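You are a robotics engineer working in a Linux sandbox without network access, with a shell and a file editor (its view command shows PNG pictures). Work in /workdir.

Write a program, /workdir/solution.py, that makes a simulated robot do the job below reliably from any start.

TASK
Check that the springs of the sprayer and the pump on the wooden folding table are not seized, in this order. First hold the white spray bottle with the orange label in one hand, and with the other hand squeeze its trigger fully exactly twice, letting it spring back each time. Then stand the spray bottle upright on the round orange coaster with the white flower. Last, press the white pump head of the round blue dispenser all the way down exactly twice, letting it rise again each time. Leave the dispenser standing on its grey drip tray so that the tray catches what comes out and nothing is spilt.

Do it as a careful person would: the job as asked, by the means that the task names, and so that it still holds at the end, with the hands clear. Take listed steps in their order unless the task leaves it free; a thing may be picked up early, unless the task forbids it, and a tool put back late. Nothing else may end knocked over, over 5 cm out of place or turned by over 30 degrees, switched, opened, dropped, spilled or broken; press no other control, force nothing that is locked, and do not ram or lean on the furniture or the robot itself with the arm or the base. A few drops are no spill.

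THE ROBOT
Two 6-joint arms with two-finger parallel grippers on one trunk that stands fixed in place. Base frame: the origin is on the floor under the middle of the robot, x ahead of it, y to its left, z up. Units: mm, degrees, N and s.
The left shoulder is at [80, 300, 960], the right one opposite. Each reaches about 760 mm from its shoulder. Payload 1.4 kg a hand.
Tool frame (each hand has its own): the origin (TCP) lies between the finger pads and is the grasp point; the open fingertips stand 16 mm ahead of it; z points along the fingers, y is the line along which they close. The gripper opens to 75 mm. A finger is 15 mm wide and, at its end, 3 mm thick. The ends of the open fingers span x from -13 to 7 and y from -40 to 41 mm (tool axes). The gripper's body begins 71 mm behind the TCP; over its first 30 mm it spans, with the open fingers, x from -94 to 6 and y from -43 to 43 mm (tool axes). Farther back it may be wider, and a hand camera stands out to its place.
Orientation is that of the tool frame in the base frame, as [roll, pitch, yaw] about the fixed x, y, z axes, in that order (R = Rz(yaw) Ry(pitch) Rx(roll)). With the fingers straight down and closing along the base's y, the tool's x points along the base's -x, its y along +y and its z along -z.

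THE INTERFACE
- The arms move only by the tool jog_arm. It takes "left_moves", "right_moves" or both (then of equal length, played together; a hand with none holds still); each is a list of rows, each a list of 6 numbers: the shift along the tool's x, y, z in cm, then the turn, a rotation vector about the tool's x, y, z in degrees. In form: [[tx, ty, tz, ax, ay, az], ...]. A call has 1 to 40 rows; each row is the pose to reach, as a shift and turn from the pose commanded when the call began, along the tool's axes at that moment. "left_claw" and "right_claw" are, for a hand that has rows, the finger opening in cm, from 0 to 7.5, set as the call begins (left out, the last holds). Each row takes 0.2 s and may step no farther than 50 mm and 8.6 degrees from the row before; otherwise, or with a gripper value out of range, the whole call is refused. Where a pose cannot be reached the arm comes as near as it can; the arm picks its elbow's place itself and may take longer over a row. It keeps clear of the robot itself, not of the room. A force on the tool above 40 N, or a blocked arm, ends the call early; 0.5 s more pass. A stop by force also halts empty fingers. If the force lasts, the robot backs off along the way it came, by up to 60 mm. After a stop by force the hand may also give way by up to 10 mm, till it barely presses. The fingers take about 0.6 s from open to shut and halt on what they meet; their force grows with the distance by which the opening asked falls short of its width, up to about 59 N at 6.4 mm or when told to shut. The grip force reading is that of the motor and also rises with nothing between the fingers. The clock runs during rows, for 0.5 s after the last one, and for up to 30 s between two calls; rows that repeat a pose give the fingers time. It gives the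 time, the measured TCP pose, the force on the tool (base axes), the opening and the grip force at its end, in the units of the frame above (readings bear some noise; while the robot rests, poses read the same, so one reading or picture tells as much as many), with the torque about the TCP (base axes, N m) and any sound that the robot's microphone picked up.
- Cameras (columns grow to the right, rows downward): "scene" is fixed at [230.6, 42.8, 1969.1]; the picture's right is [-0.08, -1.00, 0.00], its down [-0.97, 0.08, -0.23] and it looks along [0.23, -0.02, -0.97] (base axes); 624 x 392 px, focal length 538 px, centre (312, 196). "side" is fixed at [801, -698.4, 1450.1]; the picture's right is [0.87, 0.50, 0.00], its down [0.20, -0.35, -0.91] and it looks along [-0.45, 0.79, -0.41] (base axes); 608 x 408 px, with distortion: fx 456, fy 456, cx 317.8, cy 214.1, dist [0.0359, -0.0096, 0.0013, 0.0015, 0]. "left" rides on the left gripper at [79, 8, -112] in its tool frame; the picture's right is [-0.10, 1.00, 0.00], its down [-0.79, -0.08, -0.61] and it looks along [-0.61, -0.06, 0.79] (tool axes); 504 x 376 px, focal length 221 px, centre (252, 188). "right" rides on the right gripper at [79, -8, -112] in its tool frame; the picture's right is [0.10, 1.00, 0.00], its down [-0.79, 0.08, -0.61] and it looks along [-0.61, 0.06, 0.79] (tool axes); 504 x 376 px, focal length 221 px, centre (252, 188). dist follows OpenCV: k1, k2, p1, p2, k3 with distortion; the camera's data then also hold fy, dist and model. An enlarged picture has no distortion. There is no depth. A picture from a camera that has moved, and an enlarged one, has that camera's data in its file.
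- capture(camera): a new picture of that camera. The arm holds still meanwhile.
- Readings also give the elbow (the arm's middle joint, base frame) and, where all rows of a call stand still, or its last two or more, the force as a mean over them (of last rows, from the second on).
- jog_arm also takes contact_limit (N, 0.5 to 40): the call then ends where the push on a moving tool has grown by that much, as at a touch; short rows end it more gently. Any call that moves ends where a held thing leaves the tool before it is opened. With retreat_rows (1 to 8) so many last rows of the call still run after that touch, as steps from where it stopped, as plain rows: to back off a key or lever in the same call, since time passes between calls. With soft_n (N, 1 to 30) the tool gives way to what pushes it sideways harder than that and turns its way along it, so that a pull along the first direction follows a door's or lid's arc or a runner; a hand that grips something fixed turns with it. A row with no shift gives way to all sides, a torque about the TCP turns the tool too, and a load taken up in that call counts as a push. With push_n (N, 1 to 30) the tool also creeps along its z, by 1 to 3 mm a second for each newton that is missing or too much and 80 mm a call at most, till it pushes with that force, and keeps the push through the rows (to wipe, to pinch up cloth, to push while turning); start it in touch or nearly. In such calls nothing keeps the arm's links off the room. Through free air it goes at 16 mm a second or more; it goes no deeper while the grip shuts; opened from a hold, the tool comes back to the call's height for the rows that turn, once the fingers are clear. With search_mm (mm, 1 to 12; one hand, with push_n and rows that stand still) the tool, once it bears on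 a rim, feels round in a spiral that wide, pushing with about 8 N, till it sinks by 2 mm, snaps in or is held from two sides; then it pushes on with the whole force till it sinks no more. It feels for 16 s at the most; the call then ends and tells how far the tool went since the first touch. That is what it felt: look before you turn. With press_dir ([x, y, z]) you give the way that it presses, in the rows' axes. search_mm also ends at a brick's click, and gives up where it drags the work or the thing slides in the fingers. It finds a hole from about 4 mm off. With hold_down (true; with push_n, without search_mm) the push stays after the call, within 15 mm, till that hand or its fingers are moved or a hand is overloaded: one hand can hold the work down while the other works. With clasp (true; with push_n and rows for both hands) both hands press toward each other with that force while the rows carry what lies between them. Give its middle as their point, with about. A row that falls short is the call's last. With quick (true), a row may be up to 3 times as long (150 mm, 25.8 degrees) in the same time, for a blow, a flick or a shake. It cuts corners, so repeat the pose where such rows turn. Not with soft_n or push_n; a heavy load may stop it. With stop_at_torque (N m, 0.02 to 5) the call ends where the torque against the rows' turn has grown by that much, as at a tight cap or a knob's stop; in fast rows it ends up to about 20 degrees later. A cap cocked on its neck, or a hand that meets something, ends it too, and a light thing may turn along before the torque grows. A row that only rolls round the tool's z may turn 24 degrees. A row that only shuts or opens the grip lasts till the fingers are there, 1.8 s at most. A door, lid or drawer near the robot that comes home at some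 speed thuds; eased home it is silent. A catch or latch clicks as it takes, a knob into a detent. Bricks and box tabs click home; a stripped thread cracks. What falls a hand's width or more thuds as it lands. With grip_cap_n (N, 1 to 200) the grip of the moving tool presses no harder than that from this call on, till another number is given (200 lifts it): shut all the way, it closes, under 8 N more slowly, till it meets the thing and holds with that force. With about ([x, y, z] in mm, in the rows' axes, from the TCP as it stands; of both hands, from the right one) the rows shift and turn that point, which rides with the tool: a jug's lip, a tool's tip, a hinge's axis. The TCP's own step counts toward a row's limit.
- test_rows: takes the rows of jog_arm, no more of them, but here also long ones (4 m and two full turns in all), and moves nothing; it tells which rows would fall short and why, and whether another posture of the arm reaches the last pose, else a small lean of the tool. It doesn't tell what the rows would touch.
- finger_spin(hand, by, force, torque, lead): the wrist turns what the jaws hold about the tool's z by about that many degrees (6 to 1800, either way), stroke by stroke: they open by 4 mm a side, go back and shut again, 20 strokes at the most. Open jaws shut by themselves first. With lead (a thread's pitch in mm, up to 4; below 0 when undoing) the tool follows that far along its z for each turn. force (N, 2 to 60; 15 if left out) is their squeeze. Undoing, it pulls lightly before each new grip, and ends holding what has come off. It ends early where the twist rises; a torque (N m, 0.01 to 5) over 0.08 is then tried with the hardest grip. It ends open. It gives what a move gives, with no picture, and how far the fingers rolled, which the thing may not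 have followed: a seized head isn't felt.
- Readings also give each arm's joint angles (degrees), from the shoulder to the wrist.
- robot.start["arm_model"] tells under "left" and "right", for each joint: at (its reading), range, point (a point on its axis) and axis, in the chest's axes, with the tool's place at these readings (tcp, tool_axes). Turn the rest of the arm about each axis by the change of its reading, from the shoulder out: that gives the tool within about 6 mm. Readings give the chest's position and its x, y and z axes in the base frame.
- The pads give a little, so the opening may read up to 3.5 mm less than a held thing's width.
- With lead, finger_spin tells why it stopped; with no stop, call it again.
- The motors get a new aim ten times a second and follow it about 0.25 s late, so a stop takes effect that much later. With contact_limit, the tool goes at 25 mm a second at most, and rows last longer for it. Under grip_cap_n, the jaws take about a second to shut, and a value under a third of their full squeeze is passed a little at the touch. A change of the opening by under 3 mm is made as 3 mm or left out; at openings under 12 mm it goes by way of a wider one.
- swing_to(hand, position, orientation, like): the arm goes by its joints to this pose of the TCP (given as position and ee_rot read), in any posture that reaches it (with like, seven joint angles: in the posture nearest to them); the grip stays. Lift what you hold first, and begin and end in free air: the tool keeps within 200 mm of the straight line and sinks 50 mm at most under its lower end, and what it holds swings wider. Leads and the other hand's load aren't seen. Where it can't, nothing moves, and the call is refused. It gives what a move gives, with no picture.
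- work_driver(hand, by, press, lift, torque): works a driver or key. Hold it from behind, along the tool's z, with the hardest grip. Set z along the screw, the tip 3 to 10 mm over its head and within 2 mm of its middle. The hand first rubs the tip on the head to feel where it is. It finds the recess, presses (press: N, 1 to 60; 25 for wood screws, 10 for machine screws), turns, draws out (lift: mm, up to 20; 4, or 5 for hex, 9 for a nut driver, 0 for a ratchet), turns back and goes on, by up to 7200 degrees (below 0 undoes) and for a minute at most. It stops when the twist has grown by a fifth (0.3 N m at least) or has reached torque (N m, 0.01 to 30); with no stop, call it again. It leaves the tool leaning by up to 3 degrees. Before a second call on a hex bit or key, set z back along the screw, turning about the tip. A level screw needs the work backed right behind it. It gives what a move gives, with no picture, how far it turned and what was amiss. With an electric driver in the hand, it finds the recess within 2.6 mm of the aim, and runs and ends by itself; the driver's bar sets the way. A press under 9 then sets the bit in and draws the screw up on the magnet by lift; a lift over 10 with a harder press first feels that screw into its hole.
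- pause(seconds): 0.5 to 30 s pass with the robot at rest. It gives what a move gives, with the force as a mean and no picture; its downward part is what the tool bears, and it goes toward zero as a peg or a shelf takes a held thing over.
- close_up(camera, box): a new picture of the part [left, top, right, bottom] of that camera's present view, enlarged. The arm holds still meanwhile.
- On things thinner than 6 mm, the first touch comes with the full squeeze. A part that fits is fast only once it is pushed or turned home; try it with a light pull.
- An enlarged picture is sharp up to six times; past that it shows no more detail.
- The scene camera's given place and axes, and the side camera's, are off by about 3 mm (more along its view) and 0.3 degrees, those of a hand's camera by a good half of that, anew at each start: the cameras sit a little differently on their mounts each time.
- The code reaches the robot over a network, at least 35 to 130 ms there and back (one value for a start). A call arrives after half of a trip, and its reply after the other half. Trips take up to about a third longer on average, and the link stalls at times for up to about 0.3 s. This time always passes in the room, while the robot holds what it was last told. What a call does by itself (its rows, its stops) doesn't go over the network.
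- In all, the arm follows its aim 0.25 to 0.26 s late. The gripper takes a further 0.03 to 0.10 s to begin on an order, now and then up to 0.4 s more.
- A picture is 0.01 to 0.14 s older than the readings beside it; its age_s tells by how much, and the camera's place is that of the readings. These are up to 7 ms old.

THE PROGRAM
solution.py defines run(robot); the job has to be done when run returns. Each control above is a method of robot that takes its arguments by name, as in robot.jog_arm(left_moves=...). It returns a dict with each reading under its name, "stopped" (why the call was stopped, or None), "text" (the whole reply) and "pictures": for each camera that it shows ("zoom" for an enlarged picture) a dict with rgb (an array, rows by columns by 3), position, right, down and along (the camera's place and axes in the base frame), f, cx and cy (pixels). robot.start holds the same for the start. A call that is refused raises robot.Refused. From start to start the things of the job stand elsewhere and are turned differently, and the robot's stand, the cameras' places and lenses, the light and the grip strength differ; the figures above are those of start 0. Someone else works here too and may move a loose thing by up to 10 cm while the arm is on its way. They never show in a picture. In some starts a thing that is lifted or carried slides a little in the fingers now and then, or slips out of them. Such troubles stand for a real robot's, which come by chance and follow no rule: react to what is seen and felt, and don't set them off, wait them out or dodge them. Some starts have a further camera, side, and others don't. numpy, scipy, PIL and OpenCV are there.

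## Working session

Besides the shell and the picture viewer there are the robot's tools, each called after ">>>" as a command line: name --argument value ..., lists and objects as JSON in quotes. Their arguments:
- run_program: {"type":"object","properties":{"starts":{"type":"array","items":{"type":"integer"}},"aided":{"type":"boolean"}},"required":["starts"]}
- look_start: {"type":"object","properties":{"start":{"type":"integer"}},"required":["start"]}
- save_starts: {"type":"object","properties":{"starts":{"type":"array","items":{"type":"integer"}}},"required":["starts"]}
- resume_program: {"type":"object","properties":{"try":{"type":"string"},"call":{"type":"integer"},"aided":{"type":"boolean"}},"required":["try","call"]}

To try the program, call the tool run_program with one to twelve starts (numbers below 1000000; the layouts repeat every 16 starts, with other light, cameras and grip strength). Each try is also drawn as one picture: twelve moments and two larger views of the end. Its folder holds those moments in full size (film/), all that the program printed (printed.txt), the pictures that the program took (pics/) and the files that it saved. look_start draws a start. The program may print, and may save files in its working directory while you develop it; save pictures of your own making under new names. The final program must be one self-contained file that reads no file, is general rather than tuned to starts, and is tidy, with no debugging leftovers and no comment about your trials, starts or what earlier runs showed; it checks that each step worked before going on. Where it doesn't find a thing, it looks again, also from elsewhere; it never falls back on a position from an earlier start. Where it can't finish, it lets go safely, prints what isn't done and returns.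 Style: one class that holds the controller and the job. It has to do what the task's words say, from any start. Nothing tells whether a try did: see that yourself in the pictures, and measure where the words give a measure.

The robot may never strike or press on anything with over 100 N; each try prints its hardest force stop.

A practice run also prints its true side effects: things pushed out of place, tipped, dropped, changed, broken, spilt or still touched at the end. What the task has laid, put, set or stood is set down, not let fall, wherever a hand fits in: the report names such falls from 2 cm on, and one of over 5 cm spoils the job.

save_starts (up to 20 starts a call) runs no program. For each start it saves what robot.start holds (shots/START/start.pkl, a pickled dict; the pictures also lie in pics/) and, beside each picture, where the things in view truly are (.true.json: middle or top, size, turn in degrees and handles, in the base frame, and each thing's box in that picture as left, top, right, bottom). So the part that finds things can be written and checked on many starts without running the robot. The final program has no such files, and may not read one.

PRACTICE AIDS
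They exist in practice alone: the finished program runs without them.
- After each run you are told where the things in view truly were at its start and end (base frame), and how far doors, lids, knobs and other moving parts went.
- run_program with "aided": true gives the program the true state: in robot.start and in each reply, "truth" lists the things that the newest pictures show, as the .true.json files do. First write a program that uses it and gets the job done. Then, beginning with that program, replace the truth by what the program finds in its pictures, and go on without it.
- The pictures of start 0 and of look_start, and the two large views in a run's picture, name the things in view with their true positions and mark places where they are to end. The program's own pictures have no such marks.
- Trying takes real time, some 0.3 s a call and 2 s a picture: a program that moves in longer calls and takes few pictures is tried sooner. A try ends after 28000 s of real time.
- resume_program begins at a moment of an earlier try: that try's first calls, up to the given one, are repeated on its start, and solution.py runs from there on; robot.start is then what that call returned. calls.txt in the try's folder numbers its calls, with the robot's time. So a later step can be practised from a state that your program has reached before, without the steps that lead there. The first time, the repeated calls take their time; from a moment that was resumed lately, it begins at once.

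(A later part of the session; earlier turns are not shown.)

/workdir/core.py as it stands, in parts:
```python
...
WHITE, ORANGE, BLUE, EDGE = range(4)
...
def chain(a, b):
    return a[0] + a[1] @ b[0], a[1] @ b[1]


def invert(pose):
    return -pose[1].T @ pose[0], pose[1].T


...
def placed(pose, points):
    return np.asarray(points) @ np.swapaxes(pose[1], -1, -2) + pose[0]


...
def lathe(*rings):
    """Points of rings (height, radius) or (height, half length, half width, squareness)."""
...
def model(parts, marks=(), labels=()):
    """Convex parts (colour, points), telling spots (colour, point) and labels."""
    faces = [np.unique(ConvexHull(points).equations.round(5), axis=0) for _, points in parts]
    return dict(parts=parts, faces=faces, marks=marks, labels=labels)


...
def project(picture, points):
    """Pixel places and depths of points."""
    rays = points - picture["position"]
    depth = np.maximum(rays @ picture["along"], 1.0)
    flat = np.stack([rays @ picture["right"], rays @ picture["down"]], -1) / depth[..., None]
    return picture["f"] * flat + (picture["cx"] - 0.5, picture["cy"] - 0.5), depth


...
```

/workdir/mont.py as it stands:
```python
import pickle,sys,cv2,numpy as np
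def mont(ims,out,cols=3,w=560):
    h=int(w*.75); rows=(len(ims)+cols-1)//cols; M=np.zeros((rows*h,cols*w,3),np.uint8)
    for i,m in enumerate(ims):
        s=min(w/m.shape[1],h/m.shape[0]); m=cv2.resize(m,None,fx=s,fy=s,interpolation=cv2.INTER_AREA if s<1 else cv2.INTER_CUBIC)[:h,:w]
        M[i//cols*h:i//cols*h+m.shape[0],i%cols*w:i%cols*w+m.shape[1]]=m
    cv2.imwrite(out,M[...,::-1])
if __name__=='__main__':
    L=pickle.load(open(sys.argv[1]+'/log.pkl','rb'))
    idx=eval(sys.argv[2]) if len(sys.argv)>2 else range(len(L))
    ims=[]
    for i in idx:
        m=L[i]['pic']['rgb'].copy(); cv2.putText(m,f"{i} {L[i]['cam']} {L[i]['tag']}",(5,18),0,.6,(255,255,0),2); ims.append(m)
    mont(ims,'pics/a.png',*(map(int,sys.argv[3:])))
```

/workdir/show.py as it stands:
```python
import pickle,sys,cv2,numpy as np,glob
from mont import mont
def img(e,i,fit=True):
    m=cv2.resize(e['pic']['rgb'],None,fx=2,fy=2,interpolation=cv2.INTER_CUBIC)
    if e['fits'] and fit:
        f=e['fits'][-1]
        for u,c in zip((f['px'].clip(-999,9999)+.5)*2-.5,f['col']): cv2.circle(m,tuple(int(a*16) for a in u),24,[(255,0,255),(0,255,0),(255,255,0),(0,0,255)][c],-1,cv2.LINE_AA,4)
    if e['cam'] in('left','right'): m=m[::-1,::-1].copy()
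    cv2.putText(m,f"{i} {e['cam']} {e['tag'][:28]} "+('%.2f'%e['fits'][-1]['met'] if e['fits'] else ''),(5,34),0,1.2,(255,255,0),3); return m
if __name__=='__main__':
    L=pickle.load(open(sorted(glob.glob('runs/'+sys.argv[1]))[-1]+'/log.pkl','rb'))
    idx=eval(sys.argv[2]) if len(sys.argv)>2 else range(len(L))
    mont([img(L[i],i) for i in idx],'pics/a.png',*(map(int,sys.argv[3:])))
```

>>> run_program --starts '[4,8,1,6]' --aided true

```text
start 4: the program ran to its end; ended at 46 s after 48 calls; force stops 0; side effects: spray is still touched; spray trigger is still touched; picture: runs/012_start4/film.png
truly, at the start (base frame, mm): stain spray middle [535.0, -32.0, 1015.0], turned -141.0 degrees; stain spray trigger middle [563.0, -9.0, 1105.0], turned to -0.0 degrees (shut 0.0, open 20.0); orange felt coaster with transfer middle [525.0, -232.0, 882.0], turned -29.0 degrees; detergent pump middle [620.0, 205.0, 1076.0], slid to -0.0 (shut 0.0, open 18.0); odds and ends tray middle [620.0, 203.0, 895.0], turned 90.0 degrees; detergent dispenser middle [620.0, 228.0, 980.0], turned 0.0 degrees; stain kit drawer middle [647.0, 360.0, 750.0], slid to 0.0 (shut 0.0, open 336.0); kitchen scale tare button middle [714.0, -257.0, 899.0], slid to -0.0 (shut 0.0, open 2.0); stain brush middle [720.0, 368.0, 897.0], turned -80.0 degrees; blue washcloth middle [543.0, -602.0, 883.0], its own corners [[436.0, -505.0, 883.0], [444.0, -703.0, 883.0], [643.0, -695.0, 884.0], [635.0, -498.0, 884.0]], 100% lying open; sock drawer middle [647.0, -80.0, 750.0], slid to -0.0 (shut 0.0, open 336.0); spare pacs drawer middle [647.0, -520.0, 750.0], slid to 0.0 (shut 0.0, open 336.0); sponge middle [720.0, 498.0, 896.0]; kitchen scale middle [800.0, -202.0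, 889.0], turned -90.0 degrees; brass door key middle [835.0, 345.0, 881.0], turned -70.0 degrees
truly, at the end (base frame, mm): stain spray middle [537.0, -30.0, 1031.0], turned -125.0 degrees; stain spray trigger middle [557.0, -4.0, 1120.0], turned to 20.0 degrees (shut 0.0, open 20.0); orange felt coaster with transfer middle [525.0, -232.0, 882.0], turned -29.0 degrees; detergent pump middle [620.0, 205.0, 1076.0], slid to -0.0 (shut 0.0, open 18.0); odds and ends tray middle [620.0, 203.0, 895.0], turned 90.0 degrees; detergent dispenser middle [620.0, 228.0, 980.0], turned 0.0 degrees; kitchen scale tare button middle [714.0, -257.0, 899.0], slid to -0.0 (shut 0.0, open 2.0); kitchen scale middle [800.0, -202.0, 889.0], turned -90.0 degrees
truly, parts that move: stain spray trigger turns from 0 (shut) to 20 (open) degrees: -0 at the start, -0 to 20 on the way, 20 at the end; detergent pump slides from 0 (shut) to 18 (open) mm: -0 at the start, -0 to -0 on the way, -0 at the end; stain kit drawer slides from 0 (shut) to 336 (open) mm: 0 at the start, 0 to 0 on the way, 0 at the end; kitchen scale tare button slides from 0 (shut) to 2 (open) mm: -0 at the start, -0 to -0 on the way, -0 at the end; sock drawer slides from 0 (shut) to 336 (open) mm: -0 at the start, -0 to -0 on the way, -0 at the end; spare pacs drawer slides from 0 (shut) to 336 (open) mm: 0 at the start, 0 to 0 on the way, 0 at the end
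, [0])[-1]); return v
  File "solution.py", line 772, in trigger_pull
    picture = self.sight("left", BOTTLE_BODY, pose)
  File "solution.py", line 669, in sight
    raise RuntimeError(f"the {hand} hand does not see what it is going to")
RuntimeError: the left hand does not see what it is going to

start 8: the program ran to its end; ended at 22 s after 20 calls; force stops 0; side effects: spray is still touched; picture: runs/012_start8/film.png
truly, at the start (base frame, mm): stain spray middle [638.0, 5.0, 1015.0], turned 135.0 degrees; stain spray trigger middle [663.0, -21.0, 1105.0], turned to -0.0 degrees (shut 0.0, open 20.0); orange felt coaster with transfer middle [585.0, -251.0, 882.0], turned -31.0 degrees; detergent pump middle [720.0, 217.0, 1076.0], slid to -0.0 (shut 0.0, open 18.0); blue washcloth middle [643.0, -502.0, 883.0], its own corners [[536.0, -405.0, 883.0], [544.0, -603.0, 883.0], [743.0, -595.0, 884.0], [735.0, -398.0, 884.0]], 100% lying open; odds and ends tray middle [720.0, 215.0, 895.0], turned 90.0 degrees; detergent dispenser middle [720.0, 240.0, 980.0], turned 0.0 degrees; spare pacs drawer middle [747.0, -420.0, 750.0], slid to 0.0 (shut 0.0, open 336.0); stain kit drawer middle [747.0, 460.0, 750.0], slid to 0.0 (shut 0.0, open 336.0); kitchen scale tare button middle [814.0, -245.0, 899.0], slid to -0.0 (shut 0.0, open 2.0); stain brush middle [820.0, 380.0, 897.0], turned -80.0 degrees
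truly, at the end (base frame, mm): stain spray middle [638.0, 5.0, 1015.0], turned 134.0 degrees; stain spray trigger middle [663.0, -21.0, 1105.0], turned to -0.0 degrees (shut 0.0, open 20.0); orange felt coaster with transfer middle [585.0, -251.0, 882.0], turned -31.0 degrees; detergent pump middle [720.0, 217.0, 1076.0], slid to -0.0 (shut 0.0, open 18.0); detergent dispenser middle [720.0, 240.0, 980.0], turned 0.0 degrees; odds and ends tray middle [720.0, 215.0, 895.0], turned 90.0 degrees; sock drawer middle [747.0, 20.0, 750.0], slid to -0.0 (shut 0.0, open 336.0); kitchen scale tare button middle [814.0, -245.0, 899.0], slid to -0.0 (shut 0.0, open 2.0); kitchen scale middle [900.0, -190.0, 889.0], turned -90.0 degrees
truly, parts that move: stain spray trigger turns from 0 (shut) to 20 (open) degrees: -0 at the start, -0 to -0 on the way, -0 at the end; detergent pump slides from 0 (shut) to 18 (open) mm: -0 at the start, -0 to -0 on the way, -0 at the end; spare pacs drawer slides from 0 (shut) to 336 (open) mm: 0 at the start, 0 to 0 on the way, 0 at the end; stain kit drawer slides from 0 (shut) to 336 (open) mm: 0 at the start, 0 to 0 on the way, 0 at the end; kitchen scale tare button slides from 0 (shut) to 2 (open) mm: -0 at the start, -0 to -0 on the way, -0 at the end; sock drawer slides from 0 (shut) to 336 (open) mm: -0 at the start, -0 to -0 on the way, -0 at the end
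^^^
  File "solution.py", line 712, in grasp
    self.sight("right", BOTTLE, pose)
    ~~~~~~~~~~^^^^^^^^^^^^^^^^^^^^^^^
  File "solution.py", line 669, in sight
    raise RuntimeError(f"the {hand} hand does not see what it is going to")
RuntimeError: the right hand does not see what it is going to

start 1: the program ran to its end; ended at 22 s after 20 calls; force stops 0; side effects: spray is still touched; picture: runs/012_start1/film.png
truly, at the start (base frame, mm): stain spray middle [634.0, -95.0, 1015.0], turned 94.0 degrees; stain spray trigger middle [637.0, -132.0, 1105.0], turned to -0.0 degrees (shut 0.0, open 20.0); orange felt coaster with transfer middle [491.0, -368.0, 882.0], turned -165.0 degrees; detergent pump middle [620.0, 144.0, 1076.0], slid to -0.0 (shut 0.0, open 18.0); detergent dispenser middle [620.0, 167.0, 980.0], turned 0.0 degrees; odds and ends tray middle [620.0, 142.0, 895.0], turned 90.0 degrees; stain kit drawer middle [647.0, 360.0, 750.0], slid to 0.0 (shut 0.0, open 336.0); kitchen scale tare button middle [714.0, -318.0, 899.0], slid to -0.0 (shut 0.0, open 2.0); stain brush middle [720.0, 307.0, 897.0], turned -80.0 degrees; blue washcloth middle [543.0, -602.0, 883.0], its own corners [[436.0, -505.0, 883.0], [444.0, -703.0, 883.0], [643.0, -695.0, 884.0], [635.0, -498.0, 884.0]], 100% lying open; sponge middle [720.0, 437.0, 896.0]; spare pacs drawer middle [647.0, -520.0, 750.0], slid to 0.0 (shut 0.0, open 336.0); sock drawer middle [647.0, -80.0, 750.0], slid to -0.0 (shut 0.0, open 336.0); kitchen scale middle [800.0, -263.0, 889.0], turned -90.0 degrees; brass door key middle [835.0, 345.0, 881.0], turned -70.0 degrees
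truly, at the end (base frame, mm): stain spray middle [634.0, -95.0, 1015.0], turned 94.0 degrees; stain spray trigger middle [637.0, -132.0, 1105.0], turned to -0.0 degrees (shut 0.0, open 20.0); orange felt coaster with transfer middle [491.0, -368.0, 882.0], turned -165.0 degrees; detergent pump middle [620.0, 144.0, 1076.0], slid to -0.0 (shut 0.0, open 18.0); detergent dispenser middle [620.0, 167.0, 980.0], turned 0.0 degrees; kitchen scale tare button middle [714.0, -318.0, 899.0], slid to -0.0 (shut 0.0, open 2.0); odds and ends tray middle [620.0, 142.0, 895.0], turned 90.0 degrees; kitchen scale middle [800.0, -263.0, 889.0], turned -90.0 degrees; sock drawer middle [647.0, -80.0, 750.0], slid to -0.0 (shut 0.0, open 336.0); coat button middle [975.0, -48.0, 886.0], turned -81.0 degrees; clothes peg middle [985.0, -121.0, 889.0], turned 0.0 degrees; clothes peg leg middle [983.0, -132.0, 889.0], turned to -0.0 degrees (shut 0.0, open 22.0); clothes peg middle [985.0, -155.0, 889.0], turned 0.0 degrees; clothes peg leg middle [983.0, -166.0, 889.0], turned to -0.0 degrees (shut 0.0, open 22.0); clothes peg middle [985.0, -189.0, 889.0], turned 0.0 degrees; peg tray middle [985.0, -178.0, 892.0], turned -90.0 degrees
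truly, parts that move: stain spray trigger turns from 0 (shut) to 20 (open) degrees: -0 at the start, -0 to -0 on the way, -0 at the end; detergent pump slides from 0 (shut) to 18 (open) mm: -0 at the start, -0 to -0 on the way, -0 at the end; stain kit drawer slides from 0 (shut) to 336 (open) mm: 0 at the start, 0 to 0 on the way, 0 at the end; kitchen scale tare button slides from 0 (shut) to 2 (open) mm: -0 at the start, -0 to -0 on the way, -0 at the end; spare pacs drawer slides from 0 (shut) to 336 (open) mm: 0 at the start, 0 to 0 on the way, 0 at the end; sock drawer slides from 0 (shut) to 336 (open) mm: -0 at the start, -0 to -0 on the way, -0 at the end; clothes peg leg turns from 0 (shut) to 22 (open) degrees: -0 at the start, -0 to -0 on the way, -0 at the end; clothes peg leg turns from 0 (shut) to 22 (open) degrees: -0 at the start, -0 to -0 on the way, -0 at the end
^^^
  File "solution.py", line 712, in grasp
    self.sight("right", BOTTLE, pose)
    ~~~~~~~~~~^^^^^^^^^^^^^^^^^^^^^^^
  File "solution.py", line 669, in sight
    raise RuntimeError(f"the {hand} hand does not see what it is going to")
RuntimeError: the right hand does not see what it is going to

start 6: the program ran to its end; ended at 45 s after 43 calls; force stops 0; side effects: spray is still touched; picture: runs/012_start6/film.png
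truly, at the start (base frame, mm): stain spray middle [610.0, -32.0, 1015.0], turned 7.0 degrees; stain spray trigger middle [573.0, -37.0, 1105.0], turned to -0.0 degrees (shut 0.0, open 20.0); orange felt coaster with transfer middle [554.0, -250.0, 882.0], turned 105.0 degrees; detergent pump middle [563.0, 127.0, 1076.0], slid to -0.0 (shut 0.0, open 18.0); detergent dispenser middle [563.0, 150.0, 980.0], turned 0.0 degrees; odds and ends tray middle [563.0, 125.0, 895.0], turned 90.0 degrees; kitchen scale tare button middle [657.0, -335.0, 899.0], slid to -0.0 (shut 0.0, open 2.0); stain brush middle [663.0, 290.0, 897.0], turned -80.0 degrees; stain kit drawer middle [647.0, 310.0, 750.0], slid to 0.0 (shut 0.0, open 336.0); sponge middle [663.0, 420.0, 896.0]; sock drawer middle [647.0, -130.0, 750.0], slid to -0.0 (shut 0.0, open 336.0); kitchen scale middle [743.0, -280.0, 889.0], turned -90.0 degrees; blue washcloth middle [543.0, -652.0, 883.0], its own corners [[436.0, -555.0, 883.0], [444.0, -753.0, 883.0], [643.0, -745.0, 884.0], [635.0, -548.0, 884.0]], 100% lying open; spare pacs drawer middle [647.0, -570.0, 750.0], slid to 0.0 (shut 0.0, open 336.0); dosing cup middle [773.0, 460.0, 910.0], turned -90.0 degrees; brass door key middle [835.0, 295.0, 881.0], turned -70.0 degrees
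truly, at the end (base frame, mm): stain spray middle [602.0, -124.0, 1028.0], turned 51.0 degrees; stain spray trigger middle [582.0, -153.0, 1119.0], turned to -0.0 degrees (shut 0.0, open 20.0); orange felt coaster with transfer middle [554.0, -250.0, 882.0], turned 105.0 degrees; detergent pump middle [563.0, 127.0, 1076.0], slid to -0.0 (shut 0.0, open 18.0); kitchen scale middle [743.0, -280.0, 889.0], turned -90.0 degrees; kitchen scale tare button middle [657.0, -335.0, 899.0], slid to -0.0 (shut 0.0, open 2.0); odds and ends tray middle [563.0, 125.0, 895.0], turned 90.0 degrees; detergent dispenser middle [563.0, 150.0, 980.0], turned 0.0 degrees; coat button middle [918.0, -65.0, 886.0], turned -81.0 degrees; clothes peg middle [928.0, -138.0, 889.0], turned 0.0 degrees; clothes peg leg middle [926.0, -149.0, 889.0], turned to -0.0 degrees (shut 0.0, open 22.0); clothes peg middle [928.0, -172.0, 889.0], turned 0.0 degrees; clothes peg leg middle [926.0, -183.0, 889.0], turned to -0.0 degrees (shut 0.0, open 22.0); clothes peg middle [928.0, -206.0, 889.0], turned 0.0 degrees; peg tray middle [928.0, -195.0, 892.0], turned -90.0 degrees; clothes peg leg middle [926.0, -217.0, 889.0], turned to -0.0 degrees (shut 0.0, open 22.0)
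truly, parts that move: stain spray trigger turns from 0 (shut) to 20 (open) degrees: -0 at the start, -0 to -0 on the way, -0 at the end; detergent pump slides from 0 (shut) to 18 (open) mm: -0 at the start, -0 to -0 on the way, -0 at the end; kitchen scale tare button slides from 0 (shut) to 2 (open) mm: -0 at the start, -0 to -0 on the way, -0 at the end; stain kit drawer slides from 0 (shut) to 336 (open) mm: 0 at the start, 0 to 0 on the way, 0 at the end; sock drawer slides from 0 (shut) to 336 (open) mm: -0 at the start, -0 to -0 on the way, -0 at the end; spare pacs drawer slides from 0 (shut) to 336 (open) mm: 0 at the start, 0 to 0 on the way, 0 at the end; clothes peg leg turns from 0 (shut) to 22 (open) degrees: -0 at the start, -0 to -0 on the way, -0 at the end; clothes peg leg turns from 0 (shut) to 22 (open) degrees: -0 at the start, -0 to -0 on the way, -0 at the end
, [0])[-1]); return v
  File "solution.py", line 772, in trigger_pull
    picture = self.sight("left", BOTTLE_BODY, pose)
  File "solution.py", line 669, in sight
    raise RuntimeError(f"the {hand} hand does not see what it is going to")
RuntimeError: the left hand does not see what it is going to
```

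```bash
cd /workdir && for s in 4 6 8; do echo == $s; sed -n '9,$p' runs/012_start$s/dev.txt | grep -vE "^  (File|  [a-z~^ ])|Traceback" | tail -22 | cut -c1-150; done; python - <<'E'
import pickle
from show import *
ims=[]
for s,n in ((4,5),(6,5),(8,3),(1,2)):
    L=pickle.load(open(f'runs/012_start{s}/log.pkl','rb'))
    ims+=[img(L[i],i) for i in range(len(L)-n,len(L))]
mont(ims,'pics/a.png',5,380)
E
```

```text
== 4
 23  21.8 R reach_for<grasp [525.1, -39.8, 949.1] h39 t28.9 b-0.6 F [-4, -3, 0] w 74.9 0.1  
 24  22.5 R reach_for<grasp [525.3, -37.7, 943.3] h39 t30.0 b-0.4 F [-5, -4, 0] w 74.9 0.0  
 25  24.7 R fingers<grasp [525.1, -36.9, 943.4] h39 t30.1 b-0.3 F [-5, -3, 0] w 56.7 32.5  
 27  26.1 R grasp<take_bottle [525.2, -34.6, 949.4] h39 t31.3 b5.4 F [-2, -2, -10] w 56.7 32.4  
 28  26.9 R grasp<take_bottle [522.2, -36.3, 950.7] h39 t32.1 b7.0 F [6, 2, -10] w 56.7 32.1  
 29  27.6 R grasp<take_bottle [522.9, -36.1, 955.5] h39 t31.5 b8.3 F [6, 2, -9] w 56.7 32.8  
 30  28.4 R grasp<take_bottle [527.7, -33.3, 965.3] h39 t29.3 b7.9 F [-1, -2, -12] w 56.7 32.6  
 32  30.2 R present_bottle<work_trigger [525.6, -37.5, 971.6] h54 t29.7 b7.2 F [-9, -3, -10] w 56.7 32.3  
 33  30.9 R present_bottle<work_trigger [527.8, -33.9, 964.1] h55 t30.8 b7.9 F [-2, -1, -7] w 56.7 32.7  
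 35  32.8 L fingers<work_trigger [335.8, 340.4, 1114.8] h0 t20.7 b0.1 F [1, 0, 2] w 74.9 0.0  
 36  35.2 L travel<work_trigger [432.3, 56.6, 1109.7] h-33 t-0.0 b-0.1 F [-2, 1, 1] w 74.9 0.0  
 38  37.3 L reach_for<work_trigger [497.2, 9.2, 1108.9] h-34 t-1.1 b-0.0 F [-5, 4, 1] w 74.9 0.1  
 39  38.0 L reach_for<work_trigger [500.7, 11.7, 1097.7] h-33 t-0.3 b-0.2 F [-1, 0, 1] w 74.9 0.0  
 41  39.3 L reach_for<work_trigger [498.6, 9.3, 1096.0] h-34 t0.4 b0.2 F [3, -3, 0] w 74.9 0.0  
 42  40.1 L reach_for<work_trigger [498.8, 11.1, 1095.9] h-33 t0.1 b0.1 F [2, -2, 0] w 74.9 0.0  
 43  40.9 L reach_for<work_trigger [498.0, 11.9, 1098.9] h-33 t-0.2 b0.1 F [0, -1, 0] w 74.9 0.1  
 44  42.1 L reach_for<work_trigger [531.8, -10.1, 1104.9] h-34 t-0.9 b-0.1 F [-7, 4, -2] w 74.9 0.0  
 45  42.8 L reach_for<work_trigger [534.3, -13.1, 1099.9] h-33 t-0.2 b0.1 F [-1, 1, 1] w 74.9 0.0  
 47  45.8 L fingers<work_trigger [530.6, -11.9, 1100.8] h-33 t-0.3 b0.1 F [-3, 2, 1] w 52.8 35.2  
RuntimeError: the left hand does not see what it is going to

cpu 6.468215198999999
== 6
 19  18.4 R reach_for<grasp [513.9, -41.7, 948.9] h7 t25.3 b0.2 F [0, 0, 0] w 75.1 0.1  
 20  19.1 R reach_for<grasp [514.1, -40.1, 950.6] h7 t25.1 b0.2 F [0, 0, -4] w 75.1 0.1  
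 21  20.9 R reach_for<grasp [597.2, -29.9, 952.5] h7 t24.2 b-0.3 F [-7, -4, -1] w 75.1 0.1  
 22  21.7 R reach_for<grasp [597.0, -30.9, 947.1] h7 t24.9 b-0.3 F [-5, -2, 0] w 75.1 0.1  
 23  24.0 R fingers<grasp [596.6, -29.4, 946.3] h8 t25.1 b-0.2 F [-4, -2, 0] w 56.2 34.9  
 25  25.5 R grasp<take_bottle [599.2, -28.6, 957.0] h7 t25.6 b5.2 F [2, 3, -9] w 56.2 35.2  
 26  26.3 R grasp<take_bottle [598.8, -29.0, 957.8] h7 t26.0 b6.0 F [3, 2, -9] w 56.2 35.6  
 27  27.0 R grasp<take_bottle [598.3, -28.3, 962.4] h7 t25.6 b6.7 F [3, 1, -10] w 56.2 34.9  
 28  27.9 R grasp<take_bottle [598.6, -30.1, 967.4] h7 t25.2 b7.2 F [7, 6, -7] w 56.2 35.3  
 30  31.8 R present_bottle<work_trigger [578.5, -103.6, 978.8] h54 t25.7 b7.3 F [-11, -2, -10] w 56.2 35.2  
 31  32.6 R present_bottle<work_trigger [586.8, -101.3, 966.9] h55 t25.9 b7.4 F [-9, -2, -9] w 56.2 35.3  
 33  34.5 L fingers<work_trigger [338.2, 340.1, 1123.3] h-0 t19.5 b0.1 F [2, -1, 3] w 75.1 0.0  
 34  37.4 L travel<work_trigger [476.7, -33.7, 1113.8] h-35 t0.1 b0.4 F [-3, 2, 2] w 75.1 0.0  
 36  39.7 L reach_for<work_trigger [540.9, -80.2, 1094.1] h-36 t0.1 b0.1 F [-5, 3, 2] w 75.1 0.1  
 38  41.0 L reach_for<work_trigger [543.6, -79.5, 1098.0] h-35 t-0.4 b-0.2 F [-4, 4, -1] w 75.1 0.1  
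 39  42.2 L reach_for<work_trigger [569.7, -109.3, 1096.5] h-37 t0.9 b0.4 F [-12, 10, -2] w 75.1 0.2  
 40  42.9 L reach_for<work_trigger [571.7, -109.9, 1096.6] h-37 t0.3 b0.5 F [-10, 7, 0] w 75.1 0.2  
 41  43.7 L reach_for<work_trigger [572.6, -111.3, 1096.5] h-37 t-0.1 b0.4 F [-12, 7, -1] w 75.1 0.0  
 42  44.5 L reach_for<work_trigger [572.9, -110.8, 1096.6] h-37 t0.1 b0.4 F [-10, 4, -1] w 75.1 0.2  
RuntimeError: the left hand does not see what it is going to

cpu 6.520797583
== 8
 11  11.7 R fingers<grasp [341.6, -340.2, 1134.8] h-0 t17.0 b0.2 F [0, 2, 0] w 50.0 0.1  
 12  14.1 R travel<grasp [541.6, -88.4, 1085.4] h44 t9.9 b0.0 F [-7, -2, -2] w 50.0 0.1  
 15  16.6 R reach_for<grasp [595.6, -34.1, 1077.8] h45 t9.4 b-0.2 F [-8, -3, -3] w 50.0 0.0  
 17  17.9 R reach_for<grasp [595.5, -33.7, 1072.6] h44 t10.4 b0.2 F [-6, -3, -2] w 50.0 0.0  
 18  19.3 R reach_for<grasp [630.3, 0.7, 1071.7] h44 t9.8 b-0.3 F [-8, -4, -1] w 50.0 0.1  
 19  21.6 R fingers<grasp [630.9, -0.2, 1071.9] h44 t9.8 b-0.2 F [-6, -2, 0] w 32.0 31.4  
RuntimeError: the right hand does not see what it is going to

cpu 4.398667795
```

View /workdir/pics/a.png

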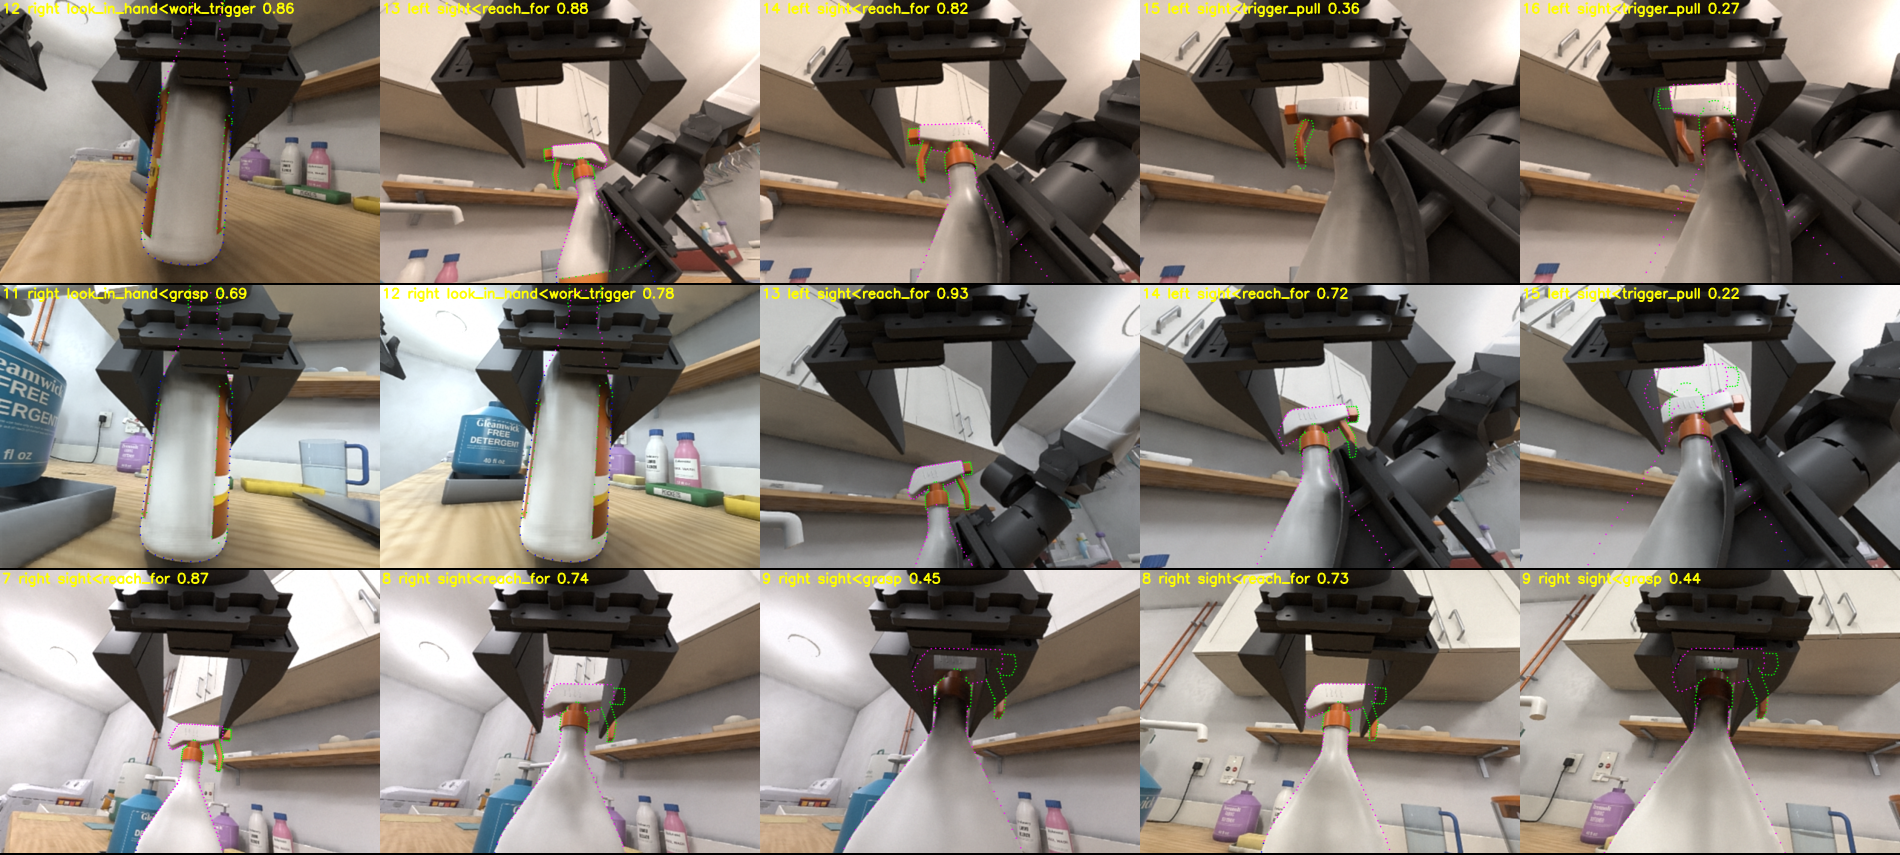

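```bash
cd /workdir && cat > cov.py <<'E'
from core import *; import pickle
from mont import mont
def gripper(width):
    w=width/2
    finger=[(x,y,z) for x,z,t in ((7.5,17,3.5),(-6,17,3.5),(7.5,-50,27),(-53,-40,20),(-94,-58,30),(-94,-71,30),(7.5,-71,30)) for y in (w-1,w+t)]
    palm=[(x,y,z) for x in (-94,8) for y in (-46,46) for z in (-101,-68)]
    motor=lathe((-200,36),(-101,36))+(-44,0,0)
    return model([(EDGE,np.array(finger)*(1,s,1)) for s in (-1,1)]+[(EDGE,np.array(palm,float)),(EDGE,motor)])
if __name__=='__main__':
  ims=[]
  for run,i,ws in (('012_start4',13,(75,56.7)),('012_start6',14,(75,56.2)),('012_start4',12,(75,56.7)),('012_start8',9,(75,32)),('007_start4',21,(0,75)),('012_start6',15,(75,56.2))):
    e=pickle.load(open(f'runs/{run}/log.pkl','rb'))[i]; h=e['cam']; p=e['pic']
    ch=chain(e['poses'][h],invert(e['read'][h])) if not e['fits'] else None
    cam=e['fits'][0]['cam']; m=cv2.resize((255*(p['rgb']/255.)**.6).astype('u1'),None,fx=2,fy=2,interpolation=cv2.INTER_CUBIC)
    for hand,w in zip(('left','right'),ws):
        if hand!=h and 'trig' not in str(e['tag']) and h=='right': continue
        if hand!=h and run.startswith('007'): continue
        for c,pts in gripper(w)['parts'][:3 if hand==h else 4]:
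            X=placed(e['poses'][hand],pts); u,z=project(cam,X); u=u[z>8]
            cv2.polylines(m,[cv2.convexHull((u*2+.5).clip(-9999,9999).astype('i4'))],True,(255,0,0) if hand==h else (0,255,0),2)
    ims.append(m[::-1,::-1].copy())
  mont(ims,'pics/a.png',3,620)
E
python cov.py
```

```text
(no output)
```

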